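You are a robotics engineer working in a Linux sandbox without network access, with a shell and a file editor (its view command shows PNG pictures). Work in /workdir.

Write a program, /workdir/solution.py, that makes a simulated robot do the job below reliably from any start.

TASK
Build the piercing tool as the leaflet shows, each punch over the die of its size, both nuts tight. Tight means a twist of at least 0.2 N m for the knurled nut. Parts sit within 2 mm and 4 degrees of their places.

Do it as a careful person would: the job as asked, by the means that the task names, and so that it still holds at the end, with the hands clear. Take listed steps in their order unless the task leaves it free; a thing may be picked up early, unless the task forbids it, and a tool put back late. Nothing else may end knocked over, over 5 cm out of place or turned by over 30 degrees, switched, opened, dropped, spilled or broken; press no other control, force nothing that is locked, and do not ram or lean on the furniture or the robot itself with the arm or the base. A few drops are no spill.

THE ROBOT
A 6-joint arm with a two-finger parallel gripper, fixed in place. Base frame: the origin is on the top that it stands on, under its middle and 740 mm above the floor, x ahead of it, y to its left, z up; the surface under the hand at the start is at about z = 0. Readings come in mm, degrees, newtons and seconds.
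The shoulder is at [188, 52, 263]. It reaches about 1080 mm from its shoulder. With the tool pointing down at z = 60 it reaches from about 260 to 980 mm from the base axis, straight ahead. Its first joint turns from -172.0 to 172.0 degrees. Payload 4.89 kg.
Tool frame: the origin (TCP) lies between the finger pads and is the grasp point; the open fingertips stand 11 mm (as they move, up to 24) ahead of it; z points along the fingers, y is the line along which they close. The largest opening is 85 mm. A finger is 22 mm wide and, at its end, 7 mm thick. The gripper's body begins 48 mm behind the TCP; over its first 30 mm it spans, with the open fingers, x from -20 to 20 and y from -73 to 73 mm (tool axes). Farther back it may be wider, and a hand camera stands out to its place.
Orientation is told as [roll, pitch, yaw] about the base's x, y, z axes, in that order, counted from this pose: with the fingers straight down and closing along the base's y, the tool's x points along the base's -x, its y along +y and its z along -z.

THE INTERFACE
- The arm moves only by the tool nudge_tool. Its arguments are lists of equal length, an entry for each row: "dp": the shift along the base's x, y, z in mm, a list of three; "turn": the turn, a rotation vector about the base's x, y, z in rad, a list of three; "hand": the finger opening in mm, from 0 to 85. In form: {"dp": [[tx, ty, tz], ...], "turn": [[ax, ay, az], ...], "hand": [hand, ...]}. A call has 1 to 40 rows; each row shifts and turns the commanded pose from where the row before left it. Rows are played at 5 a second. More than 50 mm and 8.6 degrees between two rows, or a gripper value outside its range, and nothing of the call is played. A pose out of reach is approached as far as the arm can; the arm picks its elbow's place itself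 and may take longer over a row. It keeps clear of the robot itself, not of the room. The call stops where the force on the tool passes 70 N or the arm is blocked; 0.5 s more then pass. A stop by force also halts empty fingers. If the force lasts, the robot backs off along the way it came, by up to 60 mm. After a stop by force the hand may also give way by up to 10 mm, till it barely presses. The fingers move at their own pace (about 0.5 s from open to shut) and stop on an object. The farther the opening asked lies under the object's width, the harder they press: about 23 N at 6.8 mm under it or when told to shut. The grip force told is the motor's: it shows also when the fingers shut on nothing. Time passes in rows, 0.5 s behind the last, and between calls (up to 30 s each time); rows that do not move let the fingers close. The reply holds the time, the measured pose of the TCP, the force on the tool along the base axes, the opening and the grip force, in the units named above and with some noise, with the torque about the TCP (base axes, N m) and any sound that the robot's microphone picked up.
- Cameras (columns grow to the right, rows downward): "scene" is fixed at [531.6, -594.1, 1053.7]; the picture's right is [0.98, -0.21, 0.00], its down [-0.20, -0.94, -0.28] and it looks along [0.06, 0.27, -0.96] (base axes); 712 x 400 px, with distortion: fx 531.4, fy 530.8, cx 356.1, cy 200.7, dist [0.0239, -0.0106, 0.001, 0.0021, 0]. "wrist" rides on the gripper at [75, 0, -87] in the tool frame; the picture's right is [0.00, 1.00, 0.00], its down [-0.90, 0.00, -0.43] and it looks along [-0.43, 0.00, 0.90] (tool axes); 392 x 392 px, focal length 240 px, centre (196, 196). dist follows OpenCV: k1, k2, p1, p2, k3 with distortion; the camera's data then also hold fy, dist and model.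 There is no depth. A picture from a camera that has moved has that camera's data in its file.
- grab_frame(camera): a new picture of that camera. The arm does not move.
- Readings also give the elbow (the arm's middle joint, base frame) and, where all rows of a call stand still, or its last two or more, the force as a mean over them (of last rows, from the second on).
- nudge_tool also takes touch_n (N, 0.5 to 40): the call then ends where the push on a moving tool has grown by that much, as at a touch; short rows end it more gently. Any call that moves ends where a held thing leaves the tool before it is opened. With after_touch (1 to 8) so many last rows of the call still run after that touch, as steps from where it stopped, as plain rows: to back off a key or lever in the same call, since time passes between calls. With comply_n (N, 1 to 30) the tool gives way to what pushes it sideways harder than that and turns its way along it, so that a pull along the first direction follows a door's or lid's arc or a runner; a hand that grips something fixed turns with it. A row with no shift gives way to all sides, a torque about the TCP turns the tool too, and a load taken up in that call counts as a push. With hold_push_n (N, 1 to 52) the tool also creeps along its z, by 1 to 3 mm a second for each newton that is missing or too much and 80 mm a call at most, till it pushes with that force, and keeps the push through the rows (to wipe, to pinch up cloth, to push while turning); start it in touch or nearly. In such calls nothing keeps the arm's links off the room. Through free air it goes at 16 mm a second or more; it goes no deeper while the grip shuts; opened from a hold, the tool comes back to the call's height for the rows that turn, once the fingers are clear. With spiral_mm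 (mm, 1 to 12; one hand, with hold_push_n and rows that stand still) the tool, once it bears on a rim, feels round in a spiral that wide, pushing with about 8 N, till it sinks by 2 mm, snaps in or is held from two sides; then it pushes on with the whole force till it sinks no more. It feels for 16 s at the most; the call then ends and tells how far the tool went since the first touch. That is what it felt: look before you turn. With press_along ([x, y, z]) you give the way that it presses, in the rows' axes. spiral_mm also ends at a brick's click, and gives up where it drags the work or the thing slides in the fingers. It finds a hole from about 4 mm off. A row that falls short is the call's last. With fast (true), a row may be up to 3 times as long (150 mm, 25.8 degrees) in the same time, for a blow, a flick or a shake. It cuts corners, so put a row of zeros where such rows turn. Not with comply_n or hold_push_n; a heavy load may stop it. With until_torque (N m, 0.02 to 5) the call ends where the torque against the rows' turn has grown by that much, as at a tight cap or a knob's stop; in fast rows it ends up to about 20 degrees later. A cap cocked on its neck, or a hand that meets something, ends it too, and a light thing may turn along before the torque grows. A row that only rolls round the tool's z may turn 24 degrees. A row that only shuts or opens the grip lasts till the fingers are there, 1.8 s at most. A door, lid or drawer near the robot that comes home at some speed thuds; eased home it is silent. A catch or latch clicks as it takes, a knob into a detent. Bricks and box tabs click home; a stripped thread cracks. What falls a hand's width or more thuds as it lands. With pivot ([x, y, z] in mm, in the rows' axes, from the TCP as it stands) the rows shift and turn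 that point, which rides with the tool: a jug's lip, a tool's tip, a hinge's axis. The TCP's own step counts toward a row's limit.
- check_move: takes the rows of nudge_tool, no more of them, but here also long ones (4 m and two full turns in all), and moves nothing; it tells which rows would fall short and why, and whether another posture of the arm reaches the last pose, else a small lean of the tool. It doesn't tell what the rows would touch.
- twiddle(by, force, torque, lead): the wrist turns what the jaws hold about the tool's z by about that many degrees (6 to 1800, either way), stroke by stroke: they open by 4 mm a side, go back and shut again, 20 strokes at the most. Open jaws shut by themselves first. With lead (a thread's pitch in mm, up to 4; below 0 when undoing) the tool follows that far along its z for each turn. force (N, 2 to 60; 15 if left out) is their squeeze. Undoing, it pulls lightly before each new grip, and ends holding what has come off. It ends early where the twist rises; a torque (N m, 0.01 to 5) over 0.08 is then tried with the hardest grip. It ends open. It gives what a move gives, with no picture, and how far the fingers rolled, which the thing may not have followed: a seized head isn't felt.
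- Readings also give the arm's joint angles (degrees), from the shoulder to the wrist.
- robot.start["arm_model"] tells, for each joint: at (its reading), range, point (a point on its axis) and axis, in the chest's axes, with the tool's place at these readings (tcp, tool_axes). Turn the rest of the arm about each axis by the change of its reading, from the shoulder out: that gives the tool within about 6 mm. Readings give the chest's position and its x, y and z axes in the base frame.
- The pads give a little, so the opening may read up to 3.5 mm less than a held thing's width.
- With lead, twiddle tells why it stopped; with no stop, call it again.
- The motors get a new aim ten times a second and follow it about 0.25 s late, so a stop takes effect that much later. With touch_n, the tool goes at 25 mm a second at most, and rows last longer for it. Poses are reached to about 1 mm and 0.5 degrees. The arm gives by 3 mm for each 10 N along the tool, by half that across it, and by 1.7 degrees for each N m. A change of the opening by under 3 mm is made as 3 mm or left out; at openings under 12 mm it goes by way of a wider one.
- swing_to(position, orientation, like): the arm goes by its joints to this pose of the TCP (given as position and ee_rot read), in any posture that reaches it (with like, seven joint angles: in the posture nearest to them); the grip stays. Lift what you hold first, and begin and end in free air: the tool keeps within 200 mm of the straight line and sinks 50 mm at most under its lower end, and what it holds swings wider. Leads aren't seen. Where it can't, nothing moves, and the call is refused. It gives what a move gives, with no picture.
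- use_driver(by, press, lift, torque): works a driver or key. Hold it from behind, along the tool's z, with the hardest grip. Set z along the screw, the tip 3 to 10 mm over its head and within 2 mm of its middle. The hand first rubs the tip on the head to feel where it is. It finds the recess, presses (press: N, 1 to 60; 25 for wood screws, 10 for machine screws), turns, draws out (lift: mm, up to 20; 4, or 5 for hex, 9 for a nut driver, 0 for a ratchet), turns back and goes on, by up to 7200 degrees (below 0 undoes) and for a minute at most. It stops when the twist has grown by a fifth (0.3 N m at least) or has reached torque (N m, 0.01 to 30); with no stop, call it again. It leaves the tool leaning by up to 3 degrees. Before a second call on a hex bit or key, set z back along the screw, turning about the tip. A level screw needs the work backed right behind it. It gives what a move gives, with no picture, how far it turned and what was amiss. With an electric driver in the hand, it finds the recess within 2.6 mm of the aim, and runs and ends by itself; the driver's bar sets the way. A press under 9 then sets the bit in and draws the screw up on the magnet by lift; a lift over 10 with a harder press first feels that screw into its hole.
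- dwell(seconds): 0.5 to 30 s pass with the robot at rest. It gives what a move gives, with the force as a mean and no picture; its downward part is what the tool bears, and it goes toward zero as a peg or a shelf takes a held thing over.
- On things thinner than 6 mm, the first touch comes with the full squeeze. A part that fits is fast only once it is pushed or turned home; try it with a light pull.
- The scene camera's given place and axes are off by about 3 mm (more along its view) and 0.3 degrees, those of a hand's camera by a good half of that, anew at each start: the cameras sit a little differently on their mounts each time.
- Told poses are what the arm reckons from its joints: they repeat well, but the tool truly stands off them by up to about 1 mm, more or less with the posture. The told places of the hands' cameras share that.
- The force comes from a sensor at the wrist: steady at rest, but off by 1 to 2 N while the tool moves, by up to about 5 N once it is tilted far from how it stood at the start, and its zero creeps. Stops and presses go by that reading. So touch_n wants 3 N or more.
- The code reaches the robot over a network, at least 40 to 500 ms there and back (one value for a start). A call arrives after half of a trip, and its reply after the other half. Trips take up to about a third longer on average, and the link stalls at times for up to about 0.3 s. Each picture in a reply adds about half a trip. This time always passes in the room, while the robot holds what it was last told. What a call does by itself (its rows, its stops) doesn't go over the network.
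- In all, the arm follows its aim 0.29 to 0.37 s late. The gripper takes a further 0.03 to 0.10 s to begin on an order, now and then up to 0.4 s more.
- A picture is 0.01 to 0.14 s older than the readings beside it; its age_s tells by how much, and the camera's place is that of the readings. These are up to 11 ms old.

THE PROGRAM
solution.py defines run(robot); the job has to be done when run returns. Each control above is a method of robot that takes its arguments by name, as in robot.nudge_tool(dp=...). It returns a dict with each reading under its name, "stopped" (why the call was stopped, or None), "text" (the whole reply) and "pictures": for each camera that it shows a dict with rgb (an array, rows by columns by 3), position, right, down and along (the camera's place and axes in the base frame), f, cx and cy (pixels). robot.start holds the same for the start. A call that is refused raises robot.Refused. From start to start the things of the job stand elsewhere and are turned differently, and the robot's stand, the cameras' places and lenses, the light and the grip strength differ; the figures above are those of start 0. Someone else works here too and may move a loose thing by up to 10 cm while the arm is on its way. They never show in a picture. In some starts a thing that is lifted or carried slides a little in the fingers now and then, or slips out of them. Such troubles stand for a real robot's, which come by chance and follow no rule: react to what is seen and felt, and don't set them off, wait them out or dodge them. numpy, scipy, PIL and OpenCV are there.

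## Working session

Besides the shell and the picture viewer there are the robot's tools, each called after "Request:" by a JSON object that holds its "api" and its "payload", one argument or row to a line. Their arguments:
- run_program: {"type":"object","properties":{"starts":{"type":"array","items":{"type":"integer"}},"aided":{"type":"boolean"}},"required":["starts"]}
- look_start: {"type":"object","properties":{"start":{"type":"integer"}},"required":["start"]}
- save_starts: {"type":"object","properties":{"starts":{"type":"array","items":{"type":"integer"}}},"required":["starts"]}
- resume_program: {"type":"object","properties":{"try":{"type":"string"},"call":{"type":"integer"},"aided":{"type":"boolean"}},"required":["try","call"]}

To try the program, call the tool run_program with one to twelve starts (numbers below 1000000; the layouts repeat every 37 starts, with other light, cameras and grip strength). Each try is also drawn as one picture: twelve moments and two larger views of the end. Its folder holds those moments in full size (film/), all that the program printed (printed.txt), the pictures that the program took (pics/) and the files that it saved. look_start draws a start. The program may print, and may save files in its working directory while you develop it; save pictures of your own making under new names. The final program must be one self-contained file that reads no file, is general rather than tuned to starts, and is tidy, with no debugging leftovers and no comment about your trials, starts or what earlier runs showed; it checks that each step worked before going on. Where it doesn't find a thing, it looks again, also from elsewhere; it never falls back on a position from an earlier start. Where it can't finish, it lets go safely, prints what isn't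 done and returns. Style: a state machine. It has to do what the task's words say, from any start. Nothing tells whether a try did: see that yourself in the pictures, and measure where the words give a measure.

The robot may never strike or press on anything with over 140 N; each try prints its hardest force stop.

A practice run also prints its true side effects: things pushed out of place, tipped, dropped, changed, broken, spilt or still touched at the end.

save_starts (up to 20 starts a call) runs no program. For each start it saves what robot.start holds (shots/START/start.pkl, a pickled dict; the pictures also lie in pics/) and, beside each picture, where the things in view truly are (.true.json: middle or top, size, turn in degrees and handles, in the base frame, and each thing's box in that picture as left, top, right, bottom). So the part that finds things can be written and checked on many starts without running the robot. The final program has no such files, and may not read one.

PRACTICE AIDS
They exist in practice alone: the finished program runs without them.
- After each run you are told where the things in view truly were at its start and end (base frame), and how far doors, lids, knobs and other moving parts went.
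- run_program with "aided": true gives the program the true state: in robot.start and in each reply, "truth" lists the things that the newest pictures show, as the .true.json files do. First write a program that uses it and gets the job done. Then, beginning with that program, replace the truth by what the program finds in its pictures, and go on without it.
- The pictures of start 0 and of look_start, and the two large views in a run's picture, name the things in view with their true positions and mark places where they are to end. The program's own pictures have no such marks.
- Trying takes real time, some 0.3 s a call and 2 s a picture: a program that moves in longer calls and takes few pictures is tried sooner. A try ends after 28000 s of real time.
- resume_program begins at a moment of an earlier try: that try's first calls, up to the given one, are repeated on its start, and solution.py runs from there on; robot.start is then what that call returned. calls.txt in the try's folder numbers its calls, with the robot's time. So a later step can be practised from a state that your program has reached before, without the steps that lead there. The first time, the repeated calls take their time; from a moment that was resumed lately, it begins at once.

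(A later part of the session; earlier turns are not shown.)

```bash
cd /workdir && cat src/b_vision.py; cat src/zz_dev.py src/zz_drop.py src/zz_resume.py src/zz_quick.py
```

```text
# ---------------------------------------------------------------- pictures

class View:
    """A picture with its camera, ready for colour and edge measurements."""

    def __init__(self, picture, blockers=(), mount=np.eye(4)):
        axes = np.array([picture["right"], picture["down"], picture["along"]], float).T
        self.told = frame(Rotation.from_matrix(axes).as_matrix(), picture["position"])
        self.camera = self.told @ mount
        self.focal = np.array([picture["f"], picture.get("fy", picture["f"])], float)
        self.centre = np.array([picture["cx"], picture["cy"]], float) - 0.5
        self.dist = np.array(picture.get("dist", np.zeros(5)), float)
        self.blockers = list(blockers)
        self.rgb = np.asarray(picture["rgb"], np.float32)[..., :3]
        self.size = np.array(self.rgb.shape[1::-1])
        red, green, blue = cv2.split(cv2.GaussianBlur(self.rgb, (0, 0), 0.7))
        level = (red + green + blue) / 3
        channels = np.dstack([level, 0.8 * (red - blue), green - (red + blue) / 2])
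        self.gx = cv2.Scharr(channels, cv2.CV_32F, 1, 0) / 32
        self.gy = cv2.Scharr(channels, cv2.CV_32F, 0, 1) / 32
        self.faint = 1.5 + 1.2 * float(np.median(np.linalg.norm(self.gx, axis=2)))
        red, green, blue = np.log(red + 8), np.log(green + 8), np.log(blue + 8)
        tone = np.dstack([(red + green + blue) / 3, red - blue, green - (red + blue) / 2])
        wood = (np.abs(tone[..., 1] - 0.52) < 0.26) & (np.abs(tone[..., 2] - 0.03) < 0.07)
        self.tone = tone - (np.median(tone[wood], 0) if wood.any() else np.zeros(3, np.float32))

    @property
    def eye(self):
        return self.camera[:3, 3]

    def project(self, points):
        q = (np.asarray(points, float) - self.eye) @ self.camera[:3, :3]
        xy = q[..., :2] / np.maximum(q[..., 2:], 1.0)
        if self.dist.any():
            k1, k2, p1, p2, k3 = self.dist[:5]
            x, y = np.moveaxis(np.clip(xy, -1.3, 1.3), -1, 0)
            r2 = x * x + y * y
            gain = 1 + r2 * (k1 + r2 * (k2 + r2 * k3))
            xy = np.stack([x * gain + 2 * p1 * x * y + p2 * (r2 + 2 * x * x),
                           y * gain + p1 * (r2 + 2 * y * y) + 2 * p2 * x * y], -1)
        return xy * self.focal + self.centre

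    def scale(self, point):
        """Pixels for each mm at that point."""
        return self.focal[0] / np.linalg.norm(point - self.eye)

    def along_sight(self, point, z):
        """The point at height z that shows in the same place as the given one."""
        return self.eye + (point - self.eye) * (z - self.eye[2]) / (point[2] - self.eye[2])

    def sees(self, points, others=()):
        uv = self.project(points)
        seen = ((uv > 3) & (uv < self.size - 4)).all(1)
        solids = [*self.blockers, *others]
        if solids and seen.any():
            middle = points[seen].mean(0)
            extent = np.linalg.norm(points[seen] - middle, axis=1).max()
            balls, ray = np.array([solid.ball for solid in solids]), middle - self.eye
            t = np.clip((balls[:, :3] - self.eye) @ ray / (ray @ ray), 0, 1)
            miss = np.linalg.norm(self.eye + t[:, None] * ray - balls[:, :3], axis=1) - balls[:, 3]
            for k in np.flatnonzero(miss < extent + 2):
                seen &= ~solids[k].hides(points, self.eye, 0.7)
        return seen

    def cover(self, solids, grow=0.0):
        """A mask of the pixels that the solids take up."""
        mask = np.zeros(self.rgb.shape[:2], np.uint8)
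        for solid in solids:
            uv = np.clip(self.project(solid.hull(grow)), -3000, 3000)
            cv2.fillConvexPoly(mask, cv2.convexHull(np.round(uv).astype(np.int32)), 1)
        return mask > 0

    def colour(self, finish):
        """How much each pixel looks like that finish (0 to 1), judged against the bench."""
        light, warm, green = cv2.split(self.tone)
        grey = ramp(-warm, 0.14, 0.3) * ramp(warm, -0.8, -0.65) * ramp(-green, -0.11, -0.06)
        if finish == "steel":
            return grey * ramp(light, -0.7, -0.3)
        if finish == "black":
            return grey * ramp(-light, 0.05, 0.35)
        if finish == "cream":
            return grey * ramp(light, 0.1, 0.35) * ramp(warm, -0.46, -0.38)
        if finish == "yellow":
            return ramp(green, 0.05, 0.11) * ramp(warm, -0.35, -0.22)
        if finish == "green":
            return ramp(green, 0.08, 0.14) * ramp(-warm, 0.3, 0.42)
        if finish == "blue":
            return ramp(-warm, 0.7, 0.9)
        wood = ramp(-np.abs(warm), -0.26, -0.16) * ramp(-np.abs(green), -0.08, -0.05)
        return wood if finish == "wood" else 1 - wood

    def sample(self, image, uv, smooth=cv2.INTER_LINEAR):
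        uv = np.asarray(uv, np.float32)
        return cv2.remap(image, uv if uv.ndim == 3 else uv[None], None, smooth)


class Plan:
    """A level square of the room, onto which views are laid flat."""

    def __init__(self, views, centre, reach, z, step, known=()):
        offsets = np.arange(-reach, reach + step, step)
        x, y = np.meshgrid(centre[0] + offsets, centre[1] + offsets)
        self.points, self.step = np.dstack([x, y, np.full_like(x, z)]), step
        self.layers = []
        for view in views:
            free = ~(view.cover(view.blockers, 2) | view.cover(known, 1))
            uv = view.project(self.points).astype(np.float32)
            near = 400 / np.linalg.norm(self.points - view.eye, axis=2)
            self.layers.append((view, uv, view.sample(free.astype(np.float32), uv) * near ** 4))
        self.seen = sum(weight for _, _, weight in self.layers)

    def laid(self, image_of):
        total = sum(view.sample(image_of(view), uv) * weight for view, uv, weight in self.layers)
        return (total / (self.seen + 1e-4)).astype(np.float32)

    def colour(self, finish):
        return self.laid(lambda view: view.colour(finish))

    def stencil(self, boxes, yaw, size):
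        """A mask of the (x0, x1, y0, y1) boxes, turned by the yaw."""
        n = int(size / self.step) + 1
        y, x = np.mgrid[-n:n + 1, -n:n + 1] * self.step
        c, s = np.cos(np.radians(yaw)), np.sin(np.radians(yaw))
        u, v = c * x + s * y, c * y - s * x
        inside = np.max([np.min([u - x0, x1 - u, v - y0, y1 - v], 0) for x0, x1, y0, y1 in boxes], 0)
        return ramp(inside, -self.step / 2, self.step / 2).astype(np.float32)

    def blur(self, image, mm):
        return cv2.GaussianBlur(image, (0, 0), mm / self.step)


class TopPlan(Plan):
    """The plan just over a plate, where a part stands out by edges that are not those of the things known."""

    def __init__(self, view, plate, z, things):
        higher = [solid for thing in things for solid in thing.solids if solid.pose[2, 3] > plate.middle[2] + 6]
        super().__init__([view], plate.middle, plate.shape.length / 2 + 50, z, 1.5, higher)
        known = np.zeros(view.rgb.shape[:2], np.uint8)
        for thing in things:
            for u, v in view.project(apply(thing.pose, outline(thing.shape, thing.pose, view)[0])):
                cv2.circle(known, (round(u), round(v)), 3, 1, -1)
        edges = ramp(np.sqrt((view.gx ** 2 + view.gy ** 2).sum(2)), 1.5 * view.faint, 3 * view.faint) * (1 - known)
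        self.busy = cv2.morphologyEx(self.laid(lambda _: edges), cv2.MORPH_CLOSE, np.ones((7, 7)))

    def colour(self, finish):
        return 1 - self.busy if finish == "wood" else self.busy * super().colour(finish)


def correlate(image, kernel):
    return cv2.filter2D(image, -1, kernel, borderType=cv2.BORDER_CONSTANT)


def find_flat(shape, plan, count=3):
    """The likeliest poses of a thing that lies flat on the bench, judged by its colour in the plan."""
    like = plan.colour(shape.finish)
    contrast = like - plan.colour("wood")
    size = np.hypot(*np.abs(shape.margin).reshape(-1, 2, 2).max((0, 2)))

    def respond(yaw):
        inside = plan.stencil(shape.footprint, yaw, size)
        outside = plan.stencil(shape.margin, yaw, size) * (1 - inside)
        merit = correlate(contrast, inside / inside.sum() - 0.7 * outside / outside.sum())
        return merit * (correlate(like, outside / outside.sum()) < 0.3) if isinstance(shape, Turned) else merit

    yaws = np.arange(0, 180 if isinstance(shape, (Plate, Rails)) else 360, min(450 / size, 15))
    merit = np.array([respond(yaw) for yaw in yaws])
    merit[:, plan.blur(like, min(size / 2, 35)) < 0.03] = 0
    rest = shift(z=-shape.radius if isinstance(shape, Turned) else -shape.height)
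    poses = []
    while len(poses) < count and merit.max() > 0.5:
        k, row, column = np.unravel_index(merit.argmax(), merit.shape)
        spot = plan.points[row, column]
        poses.append(shift(*spot) @ turn("z", yaws[k]) @ rest)
        merit[:, np.linalg.norm(plan.points - spot, axis=2) < 0.5 * size] = 0
    return poses


def find_blobs(finish, plan, size=9.0):
    """Points of the plan that show small round patches of that finish."""
    smooth = plan.blur(plan.colour(finish), size)
    xx, xy, yy = (cv2.Sobel(smooth, -1, *order) / 4 for order in ((2, 0), (1, 1), (0, 2)))
    roundness = -((xx + yy) / 2 + np.hypot((xx - yy) / 2, xy)) * (size / plan.step) ** 2
    peaks = (roundness == cv2.dilate(roundness, np.ones((11, 11)))) & (roundness > 0.035)
    return plan.points[peaks & (plan.blur(plan.colour("wood"), 2 * size) > 0.2)]


def outline(shape, pose, view, others=()):
    """The edge points and tangents that the view shows, and their share of all."""
    eye = apply(inverse(pose), view.eye)
    points, tangents = (np.vstack(part) for part in zip(*shape.edges(eye)))
    own = np.ones(len(points), bool)
    for solid in shape.opaque:
        own &= ~solid.hides(points, eye, -0.1)
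    points, tangents = points[own], tangents[own]
    seen = view.sees(apply(pose, points), others)
    return points[seen], tangents[seen], seen.sum() / max(len(seen), 1)


def normals(view, pose, points, tangents):
    uv = view.project(apply(pose, points))
    along = unit(view.project(apply(pose, points + 0.1 * tangents)) - uv)
    return uv, along[:, ::-1] * (1, -1)


def nearest_edges(view, uv, normal, reach):
    """Across each outline point: the offset of the picture's edge, and how sure it is."""
    steps = np.arange(-reach - 0.5, reach + 0.6, 0.25)
    xy = uv[:, None] + steps[:, None] * normal[:, None]
    gx, gy = (view.sample(g, xy, cv2.INTER_CUBIC) for g in (view.gx, view.gy))
    nx, ny = normal[:, 0, None, None], normal[:, 1, None, None]
    across = np.linalg.norm(gx * nx + gy * ny, axis=2)
    along = np.linalg.norm(gy * nx - gx * ny, axis=2)
    left, middle, right = across[:, :-2], across[:, 1:-1], across[:, 2:]
    sure = middle ** 2 / (middle ** 2 + 3 * along[:, 1:-1] ** 2 + view.faint ** 2)
    sure *= (middle > left) & (middle >= right)
    merit = sure * middle ** 0.3 * np.exp(-0.5 * (steps[1:-1] / (0.7 * reach)) ** 2)
    pick = np.arange(len(uv)), merit.argmax(1)
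    bend = np.minimum(left[pick] - 2 * middle[pick] + right[pick], -1e-6)
    fine = np.clip(0.5 * (left[pick] - right[pick]) / bend, -0.5, 0.5)
    return steps[1:-1][pick[1]] + 0.25 * fine, sure[pick]


def grain(view, rows, normal):
    """For each row of pixels: how much the picture changes along the normals rather than across them."""
    gx, gy = view.sample(view.gx, rows), view.sample(view.gy, rows)
    nx, ny = normal[:, :1].astype(np.float32), normal[:, 1:].astype(np.float32)
    across, along = ((gx * nx + gy * ny) ** 2).sum(2), ((gy * nx - gx * ny) ** 2).sum(2)
    return ((across - along) / (across + along + (2 * view.faint) ** 2)).mean(1)


def slide(shape, pose, view, reach, others=()):
    """Shift a pose over the bench to where its outline lies best on the picture's edges."""
    points, tangents, _ = outline(shape, pose, view, others)
    if len(points) < 8:
        return -1.0, pose
    thin = slice(None, None, len(points) // 200 + 1)
    uv, normal = normals(view, pose, points[thin], tangents[thin])
    top = apply(pose, (0, 0, shape.height))
    offsets = np.arange(-reach, reach + 0.01, max(0.8 / view.scale(top), reach / 14))
    shifts = np.array([(x, y, 0) for x in offsets for y in offsets])
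    xy = uv[None] + (view.project(top + shifts) - view.project(top))[:, None]
    merit = grain(view, xy, normal)
    return float(merit.max()), moved(pose, shifts[merit.argmax()])


def edge_equations(shape, pose, view, reach, basis, others=()):
    """Weighted linear equations for a small twist of the pose in the basis frame."""
    points, tangents, _ = outline(shape, pose, view, others)
    if len(points) < 4:
        return np.zeros((0, 6)), np.zeros(0)
    uv, normal = normals(view, pose, points, tangents)
    offset, sure = nearest_edges(view, uv, normal, reach)
    local = apply(inverse(basis) @ pose, points)
    motions = [np.tile(axis, (len(local), 1)) for axis in np.eye(3)]
    motions += [np.cross(axis, local) for axis in np.eye(3)]
    slopes = np.array([((view.project(apply(basis, local + 1e-4 * m)) - uv) * normal).sum(1) / 1e-4
                       for m in motions]).T
    weight = np.sqrt(sure / (1 + (offset / (0.35 * reach)) ** 2))
    return slopes * weight[:, None], offset * weight


def agreement(shape, pose, view, others=()):
    """How well the outline lies on edges (0 to 1), and the share of it that is in view."""
    points, tangents, share = outline(shape, pose, view, others)
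    if len(points) < 8:
        return 0.0, 0.0
    offset, sure = nearest_edges(view, *normals(view, pose, points, tangents), 1.5)
    return float((sure * np.exp(-0.5 * (offset / 0.7) ** 2)).mean()), share


def likeness(shape, pose, view, others=()):
    """How much the upper side shows the shape's finish (0 to 1), and a grain along its curves (-1 to 1)."""
    points, tangents = (np.vstack(part) for part in zip(*shape.crown(pose[2, :3])))
    seen = view.sees(apply(pose, points), others)
    if seen.sum() < 4:
        return 0.0, 0.0
    uv, normal = normals(view, pose, points[seen], tangents[seen])
    return float(view.sample(view.colour(shape.finish), uv).mean()), float(grain(view, uv[None], normal)[0])


def fit(shape, pose, views, slack, others=(), basis=None, reaches=(3, 3, 2, 2, 1.5)):
    """Refine a pose on the pictures' edges.

    The slack tells how far it is expected to be off, along (mm) and about
    (degrees) the axes of the basis frame, which is the part's own if not given.
    """
    basis = pose if basis is None else basis
    stiffness = np.diag(1 / np.r_[slack[:3], np.radians(slack[3:])] ** 2)
    total, relative = np.zeros(6), inverse(basis) @ pose
    for reach in reaches:
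        rows = [edge_equations(shape, pose, view, reach, basis, others) for view in views]
        slopes, offsets = np.vstack([r[0] for r in rows]), np.concatenate([r[1] for r in rows])
        step = np.linalg.solve(slopes.T @ slopes + stiffness, slopes.T @ offsets - stiffness @ total)
        total += step
        basis = basis @ twist(step)
        pose = basis @ relative
    return frame(Rotation.from_matrix(pose[:3, :3]).as_matrix(), pose[:3, 3])


def calibrate(views, pose):
    """From several views of the bolster: its pose, and the hand camera's place on its mount."""
    mount, total = np.eye(4), np.zeros(12)
    slack = np.r_[20, 20, 0.5, np.radians([0.1, 0.1, 5]), 2, 2, 4, np.radians([0.3, 0.3, 0.3])]
    stiffness = np.diag(1 / slack ** 2)
    for reach in (5, 4, 3, 3, 2, 2, 1.5, 1.5):
        slopes, offsets = [], []
        for view in views:
            of_part, offset = edge_equations(BOLSTER, pose, view, reach, pose)
            of_camera = edge_equations(BOLSTER, pose, view, reach, view.camera)[0]
            slopes.append(np.c_[of_part, -of_camera])
            offsets.append(offset)
        slopes, offsets = np.vstack(slopes), np.concatenate(offsets)
        step = np.linalg.solve(slopes.T @ slopes + stiffness, slopes.T @ offsets - stiffness @ total)
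        total += step
        pose, mount = pose @ twist(step[:6]), mount @ twist(step[6:])
        for view in views:
            view.camera = view.told @ mount
    return pose, mount


import pickle, time, sys, traceback
np.set_printoptions(precision=1, suppress=True, linewidth=200)
class Tap:
    def __init__(s, robot):
        s.r = robot; s.start = robot.start; s.Refused = robot.Refused; s.last = robot.start; s.log = []; s.tag = ''; s.n = 0; s.f = open('trace.txt', 'w'); s.job = None; s.moves = []; s.seen = []
    def say(s, *a):
        print(*a, file=s.f, flush=True)
    def __getattr__(s, name):
        def call(**k):
            s.n += 1
            o = getattr(s.r, name)(**k)
            if name == 'grab_frame':
                j = s.job; T = lambda t: t and (t.shape.name, t.pose.copy(), t.score)
                s.log.append(dict(n=s.n, tag=s.tag, cam=k['camera'], pic=o['pictures'][k['camera']], truth=o.get('truth'), mount=j.arm.mount.copy(),
                    state={a: b for a, b in s.last.items() if a not in ('pictures', 'text', 'truth')}, held=T(j.held), place=j.place, part=T(j.part),
                    mistaken=list(j.bench.mistaken), loose=[T(t) for t in j.bench.loose], built=[T(t) for t in j.bench.built], fixtures=[T(t) for t in j.bench.fixtures]))
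            elif name != 'check_move':
                s.last = o
                s.moves.append(dict(n=s.n, tag=s.tag, name=name, args=k, **{a: b for a, b in o.items() if a not in ('pictures', 'truth')}))
                extra = {a: b for a, b in k.items() if a not in ('dp', 'turn', 'hand')}
                heard = [l for l in o['text'].split('\n') if l.startswith('heard')]
                st = (o['stopped'] or '').replace('the force on the tool changed by as much as was asked', 'touch').split('; the commanded')[0]
                if o['stopped'] or (extra and s.tag != 'pick') or heard:
                    s.say(f"      #{s.n} {name[:5]} {list(extra.values())} pos {o['position']} F {o['ft_force']} o {o['opening']} g {o['grip_force']} {o.get('fingers rolled', '')} | {st[:110]} {heard or ''}")
            elif 'would fall short' in o['text']: s.say('      check', o['text'][:140].replace('\n', ' '))
            return o
        return call

def true_of(tap, thing, pose):
    T = [t for t in (tap.log[-1]['truth'] or []) if t['name'] == thing.shape.name]
    if not T: return ''
    h = STUD_TOP if thing.shape is PUNCH_PLATE else thing.shape.height
    mid = apply(pose, (0, 0, h / 2))
    t = min(T, key=lambda t: np.linalg.norm(mid - t['centre']))
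    return f"err {mid - t['centre']} tilt {angle(pose[:3, 2], UP):.1f}/{t['tilt']}"

_located = located; SEEN = []
def located(*a):
    SEEN.append(_located(*a)); return SEEN[-1]

STATES = 'find_bolster find_leaflet calibrate survey next_part approach sight search drag pick stage aim insert release check run_down tighten square recover finish give_up'.split()
def wrap(name):
    f = getattr(Job, name)
    def g(self):
        tap = self.arm.robot; tap.tag = name; n0 = tap.n; before = self.held; del SEEN[:]
        seen = lambda: ' '.join(f"[{t.shape.name.split()[-1]} {t.score:.2f} {t.pose[:3, 3]}]" for t in SEEN)
        try:
            nxt = f(self)
        except Exception as e:
            tap.say(f"  !! {name} #{n0}-{tap.n} t={tap.last['clock']}: {str(e)[:80]} {seen()}"); raise
        info = ''
        if name == 'next_part': tap.say(f"== {len(self.bench.built)} {self.seat.shape.name if len(self.bench.built) <= 16 else ''} #{tap.n} t={tap.last['clock']}"); return nxt
        if name == 'find_leaflet': info = [(t.pose[:2, 3], round(t.score, 2)) for t in self.bench.fixtures]
        if name == 'calibrate': info = (self.bolster.pose[:3, 3], self.arm.mount[:3, 3])
        if name == 'survey': info = ([round(t.score, 2) for t in self.bench.fixtures], len(self.bench.loose), ' '.join(f'{t.score:.2f}' for t in self.bench.loose))
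        if name == 'search': info = '-' if not self.bench.candidates(self.seat.shape) else [(t.middle, round(t.score, 2), true_of(tap, t, t.pose)) for t in self.bench.candidates(self.seat.shape)]
        if name == 'sight': info = f"{self.part.pose[:3, 3]} {self.part.score:.2f} {true_of(tap, self.part, self.part.pose)} lean {angle(self.grip.tool[:3, 2], -UP):.0f} cost {self.grip.cost:.1f}"
        if name == 'aim' and self.held and tap.log[-1]['n'] > n0:
            d = inverse(before.pose) @ self.held.pose
            info = f"held {self.held.score:.2f} d {self.held.pose[:3, 3] - before.pose[:3, 3]} {angle(d[:3, 2], UP):.1f} {true_of(tap, self.held, self.arm.pose @ self.held.pose)} | {seen()}"
        if name == 'square': info = [(t['name'][:7], t['centre'], t['yaw']) for t in (tap.log[-1]['truth'] or []) if t['name'] in ('punch plate', 'guide pillar')], [(t.pose[:2, 3], round(np.degrees(np.arctan2(t.pose[1, 0], t.pose[0, 0])), 1)) for t in self.bench.built if t.shape in (BOLSTER, PUNCH_PLATE)]
        if name == 'insert': info = f"short {self.carried.pose[2, 3] - self.place[2, 3]:.1f}"
        if name in ('check', 'tighten', 'run_down'): info = f"{seen()} {true_of(tap, SEEN[0], SEEN[0].pose)}"
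        if info or name not in ('approach', 'pick', 'release'): tap.say(f"  {name} #{n0}-{tap.n}", info)
        return nxt
    g.__name__ = name; setattr(Job, name, g)
for _n in STATES:
    if hasattr(Job, _n): wrap(_n)

def run(robot):
    t0 = time.time(); tap = Tap(robot); tap.job = Job(tap)
    try: tap.job.run()
    except Exception: traceback.print_exc(); tap.say(traceback.format_exc())
    tap.say('real', round(time.time() - t0), 'cpu', round(time.process_time()), 'sim', tap.last['clock'])
    pickle.dump(tap.log, open('log.pkl', 'wb')); pickle.dump(tap.moves, open('moves.pkl', 'wb'))

# test harness: lets go of the part now and then while it is carried, to exercise the recovery
import random
DROP_P = {True: 0.15, False: 0.35}
_carry = Job.carry
def carry(self, places, offsets):
    tap = self.arm.robot; key = len(self.bench.built)
    if 'rng' not in tap.__dict__: tap.rng = random.Random(int(sum(tap.start['position']) * 10) + int(tap.start['pictures']['scene']['rgb'].sum())); tap.done = set()
    first = key not in tap.done; tap.done.add(key)
    if not (first and tap.tag == 'aim' and tap.rng.random() < DROP_P[isinstance(self.held.shape, Plate)]):
        return _carry(self, places, offsets)
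    arm = self.arm; play = arm.play
    def dropping(shifts, turns=None, rest=0, **k):
        del arm.play
        n = tap.rng.randint(1, max(len(shifts) - 1, 1)); hand = arm.hand
        hands = [float(hand)] * n + [self.held.shape.width + 4.0] * 2
        rows = [[float(v) for v in r] for r in (list(shifts) + [[0, 0, 0]] * 2)[:n + 2]]; tr = [[float(v) for v in r] for r in (list(turns) + [[0, 0, 0]] * 2)[:n + 2]]
        arm.reading = tap.nudge_tool(dp=rows[-40:], turn=tr[-40:], hand=hands[-40:])
        arm.play([], rest=3)
        tap.say(f"  DROP {self.held.shape.name} row {n}/{len(shifts)} at {apply(inverse(self.bolster.pose), self.carried.middle)}")
        return 'the held thing left the tool (test)'
    arm.play = dropping
    try: _carry(self, places, offsets)
    finally: arm.__dict__.pop('play', None)
Job.carry = carry
_recover = Job.recover
def recover(self):
    tap = self.arm.robot
    if self.setbacks >= 11 and not self.held and self.resume in (self.approach, self.check) and self.seat.shape in (*BUSHES, *PUNCHES, NUT):
        tap.say('  SKIP', self.seat.shape.name); print('SKIP', self.seat.shape.name)
        self.withdraw(120)
        self.bench.built.append(Thing(self.seat.shape, self.seat_pose)); self.spots = []
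        return self.next_part
    return _recover(self)
Job.recover = recover

import json
def restore(robot):
    cfg = json.load(open('/workdir/tmp/resume.json'))
    e = [e for e in pickle.load(open(f"/workdir/runs/{cfg['run']}/log.pkl", 'rb')) if e['n'] <= cfg['n']][-1]
    SH = {s.name: s for s in PLATES + TURNED + [BOLSTER, HOLDER, RAILS, LEAFLET, UNKNOWN]}
    T = lambda t: t and Thing(SH[t[0]], t[1], t[2])
    tap = Tap(robot); tap.n = cfg['n']; tap.start = tap.last = robot.start if 'position' in robot.start else e['state']
    job = tap.job = Job(tap); b = job.bench
    b.loose, b.built, b.fixtures = ([T(t) for t in e[k]] for k in ('loose', 'built', 'fixtures'))
    job.arm.mount, job.held, job.place = e['mount'], T(e['held']), e['place']
    job.arm.hand = job.held.shape.width - 12 if job.held else job.arm.opening
    job.resume = job.approach if len(b.built) <= 16 else job.tighten; b.sought = job.seat.shape if len(b.built) <= 16 else None; job.slack_nuts = [t for t in b.built if t.shape is NUT] * 2
    return tap, job, cfg
def finish_dev(tap):
    pickle.dump(tap.log, open('log.pkl', 'wb')); pickle.dump(tap.moves, open('moves.pkl', 'wb'))
def run(robot):
    tap, job, cfg = restore(robot)
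    job.find_bolster = getattr(job, cfg['state'])
    try: job.run()
    except Exception: traceback.print_exc(); tap.say(traceback.format_exc())
    finish_dev(tap)

def _rd(self):
    return self.next_part
_rd.__name__ = 'run_down'; Job.run_down = _rd
def _ti(self):
    return self.finish
_ti.__name__ = 'tighten'; Job.tighten = _ti
```

```bash
cd /workdir; ls runs | tail -30; cat dev.py; cat t_show.py; cat ed.py; cat build.sh
```

```text
015_start4
015_start6
015_start9
016_start0
017_start0
018_start0
018_start1
018_start10
018_start2
018_start3
018_start4
018_start6
018_start7
018_start8
018_start9
019_start4
020_start4
021_start4
022_start11
022_start12
022_start15
022_start16
022_start17
022_start23
022_start24
022_start26
022_start32
022_start35
022_start36
022_start50
import numpy as np, cv2, json, pickle
def cam(p):
    R=np.array([p['right'],p['down'],p['along']],float)
    K=np.array([[p['f'],0,p['cx']],[0,p.get('fy',p['f']),p['cy']],[0,0,1.]])
    return np.array(p['position'],float),R,K,np.array(p.get('dist',np.zeros(5)),float)
def back(p,uv,z=0):
    c,R,K,d=cam(p)
    n=cv2.undistortPoints(np.array(uv,float).reshape(-1,1,2),K,d).reshape(-1,2)
    r=np.c_[n,np.ones(len(n))]@R
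    return c+r*((z-c[2])/r[:,2])[:,None]
def start(s): return pickle.load(open(f'/workdir/shots/{s}/start.pkl','rb'))
def proj(p,P):
    c,R,K,d=cam(p)
    q=(np.asarray(P,float).reshape(-1,3)-c)@R.T
    return cv2.projectPoints(q,np.zeros(3),np.zeros(3),K,d)[0].reshape(-1,2)
def rect(p,o,ex,ey,xr,yr,s=6,grid=10):
    xs=np.arange(xr[0],xr[1],1/s); ys=np.arange(yr[1],yr[0],-1/s)
    X,Y=np.meshgrid(xs,ys); P=np.array(o)+X[...,None]*np.array(ex)+Y[...,None]*np.array(ey)
    uv=proj(p,P).reshape(*X.shape,2).astype(np.float32)-0.5
    im=cv2.remap(p['rgb'][...,::-1],uv[...,0],uv[...,1],cv2.INTER_CUBIC)
    if grid:
        for x in np.arange(np.ceil(xr[0]/grid)*grid,xr[1],grid):
            i=int(round((x-xr[0])*s)); cv2.line(im,(i,0),(i,8),(0,0,255),1); cv2.putText(im,str(int(x)),(i-8,20),0,0.35,(0,0,255),1)
            for y in np.arange(np.ceil(yr[0]/grid)*grid,yr[1],grid): cv2.circle(im,(i,int(round((yr[1]-y)*s))),1,(0,0,255),-1)
        for y in np.arange(np.ceil(yr[0]/grid)*grid,yr[1],grid):
            i=int(round((yr[1]-y)*s)); cv2.putText(im,str(int(y)),(2,i+3),0,0.35,(0,0,255),1)
    return im
def load(run,n,c='wrist'): return pickle.load(open(f'/workdir/runs/{run}/{n}.pkl','rb'))['pictures'][c]
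import os,glob
STARTS=sorted(int(os.path.basename(d)) for d in glob.glob('/workdir/shots/*') if os.path.exists(d+'/start.pkl'))
def truth(s):
    T=json.load(open(f'/workdir/shots/{s}/pics/000_scene.true.json'))['things']
    return T
def bolster_truth(s):
    T=truth(s); p=[t for t in T if t['name']=='guide pillar'][0]; a=np.radians(p['yaw'])
    ex=np.array([np.cos(a),np.sin(a),0]); ey=np.array([-np.sin(a),np.cos(a),0])
    return np.array([*p['centre'][:2],0])-200*ex-90*ey,ex,ey
def draw(view,items,k=2,others=()):
    import core as C
    im=cv2.resize(view.rgb[...,::-1].astype(np.uint8),None,fx=k,fy=k,interpolation=cv2.INTER_CUBIC)
    for it in items:
        shape,pose=it[:2]
        P,T,_=C.outline(shape,pose,view,others)
        uv=(view.project(C.apply(pose,P))+0.5)*k-0.5
        for u in uv: cv2.circle(im,(int(round(u[0])),int(round(u[1]))),0 if k<3 else 1,(0,0,255),-1)
        if len(it)>2 and len(uv): cv2.putText(im,it[2],(int(uv[:,0].max())+2,int(uv[:,1].mean())),0,0.45,(255,255,0),1)
    return im
def sheet(ims,cols=4,name='tmp/m1.png',h=None):
    if h: ims=[cv2.resize(i,(int(i.shape[1]*h/i.shape[0]),h),interpolation=cv2.INTER_AREA) for i in ims]
    H=max(i.shape[0] for i in ims); W=max(i.shape[1] for i in ims); rows=(len(ims)+cols-1)//cols
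    out=np.zeros((rows*H,cols*W,3),np.uint8)
    for k,i in enumerate(ims): out[k//cols*H:k//cols*H+i.shape[0],k%cols*W:k%cols*W+i.shape[1]]=i
    cv2.imwrite(name,out)
class Fake:
    def __init__(s,e): s.start=e['state']; s.e=e
    def grab_frame(s,camera): return {'pictures':{camera:s.e['pic']}}
def view_of(e,mount=np.eye(4)):
    import core as C
    a=C.Arm(Fake(e)); a.mount=mount; return a.look(e['cam'])
def getlog(run): return pickle.load(open(f'/workdir/runs/{run}/log.pkl','rb'))
def compare(things,T):
    import core as C
    out=[]; used=set()
    for t in T:
        c=[x for x in things if np.hypot(*(x.pose[:2,3]-t['centre'][:2]))<12]
        if not c: out.append(f"MISSING {t['name']} {t['centre']}"); continue
        x=c[0]; used.add(x); mid=C.apply(x.pose,(0,0,t['size'][2]/2 if 'punch plate'==t['name'] else x.shape.height/2)); e=np.hypot(*(mid[:2]-t['centre'][:2]))
        s=f"{x.score:.2f}"
        bad=x.shape.name!=t['name'] or e>2.0
        if isinstance(x.shape,C.Plate):
            dy=(np.degrees(np.arctan2(x.pose[1,0],x.pose[0,0]))-t['yaw']+180)%360-180
            if x.shape is C.BACKING: dy=(dy+90)%180-90
            tl=C.angle(x.pose[:3,2],C.UP); dz=mid[2]-t['centre'][2]
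            bad|=abs(dy)>2 or abs(tl-t['tilt'])>2.5 or abs(dz)>2.5
            if bad: s+=f" dyaw {dy:.0f} tilt {tl:.0f}/{t['tilt']} dz {dz:.1f}"
        out.append(f"[BAD {t['name']} as {x.shape.name} e{e:.1f} {s}]" if bad else s)
    for x in things:
        if x not in used: out.append(f"EXTRA {x.shape.name} {x.pose[:3,3].round()} {x.score:.2f}")
    return ' '.join(out)
def SHAPE(name):
    import core as C
    return {s.name:s for s in C.PLATES+C.TURNED+[C.BOLSTER,C.HOLDER,C.RAILS,C.LEAFLET,C.UNKNOWN]}[name]
def thing(t):
    import core as C
    return t and C.Thing(SHAPE(t[0]),t[1],t[2])
def unpack(e):
    import core as C
    a=C.Arm(Fake(e)); a.mount=e['mount']; v=a.look(e['cam'])
    b=C.Bench(); b.loose=[thing(t) for t in e['loose']]; b.built=[thing(t) for t in e['built']]; b.fixtures=[thing(t) for t in e['fixtures']]
    b.sought=C.SEATS[len(b.built)-1].shape if 0<len(b.built)<=16 else None; b.mistaken=e.get('mistaken',[])
    return a,v,b,thing(e['held'])
def crop(im,k,c,r):
    x,y=(np.array(c)*k).astype(int); r=int(r*k)
    p=cv2.copyMakeBorder(im,r,r,r,r,cv2.BORDER_CONSTANT)
    return p[y:y+2*r,x:x+2*r]
# usage: t_show.py run:n[:name] ...  -> crops around the named thing (truth) with the current update() result
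from dev import *; import core as C, sys
np.set_printoptions(precision=1,suppress=True,linewidth=200)
ims=[]
for a in sys.argv[1:]:
    run,n,*rest=a.split(':'); e=[e for e in getlog(run) if e['n']==int(n)][0]
    arm,v,b,h=unpack(e)
    if h and e['tag'] in('aim','stage'):
        f=C.in_hand(h,arm.pose,v); items=[(f.shape,arm.pose@f.pose,f'{f.score:.2f}')]; c=C.Thing(h.shape,arm.pose@h.pose).middle; r=110
    elif e['tag']=='check':
        s=C.located(C.Thing(b.sought,e['place']),[v],C.SEATED,b.solids()); items=[(s.shape,s.pose,f'{s.score:.2f}')]; c=s.middle; r=110
    else:
        c=thing(e['part']).middle
        if rest:
            T=[t for t in e['truth'] if t['name']==b.sought.name]; c=np.array(T[int(rest[0])]['centre'],float)
        b.update([v],c,60); items=[(t.shape,t.pose,f'{t.score:.2f}') for t in b.loose if np.linalg.norm(t.middle-c)<100]; r=110
    print(a,e['tag'],[(i[0].name,C.Thing(*i[:2]).middle,i[1][:3,2].round(2),i[2]) for i in items if i[0] is b.sought],[(t['centre'],t['tilt'],t['yaw']) for t in e['truth'] or [] if t['name']==b.sought.name])
    ims.append(cv2.resize(crop(draw(v,items,3),3,v.project(c),r),(400,400),interpolation=cv2.INTER_AREA))
sheet(ims,4)
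class Ed:
    def __init__(s,f): s.f='/workdir/src/'+f+'.py'; s.s=open(s.f).read()
    def sub(s,a,b):
        assert s.s.count(a)==1,(s.s.count(a),a); s.s=s.s.replace(a,b); return s.save()
    def between(s,a,b,new):
        i=s.s.index(a); j=s.s.index(b,i); s.s=s.s[:i]+new+s.s[j:]; return s.save()
    def save(s): open(s.f,'w').write(s.s); return s
#!/bin/bash
cd /workdir
cat src/[a-y]_*.py > core.py
cp core.py solution.py
for h in "$@"; do cat src/zz_$h.py >> solution.py; done
```

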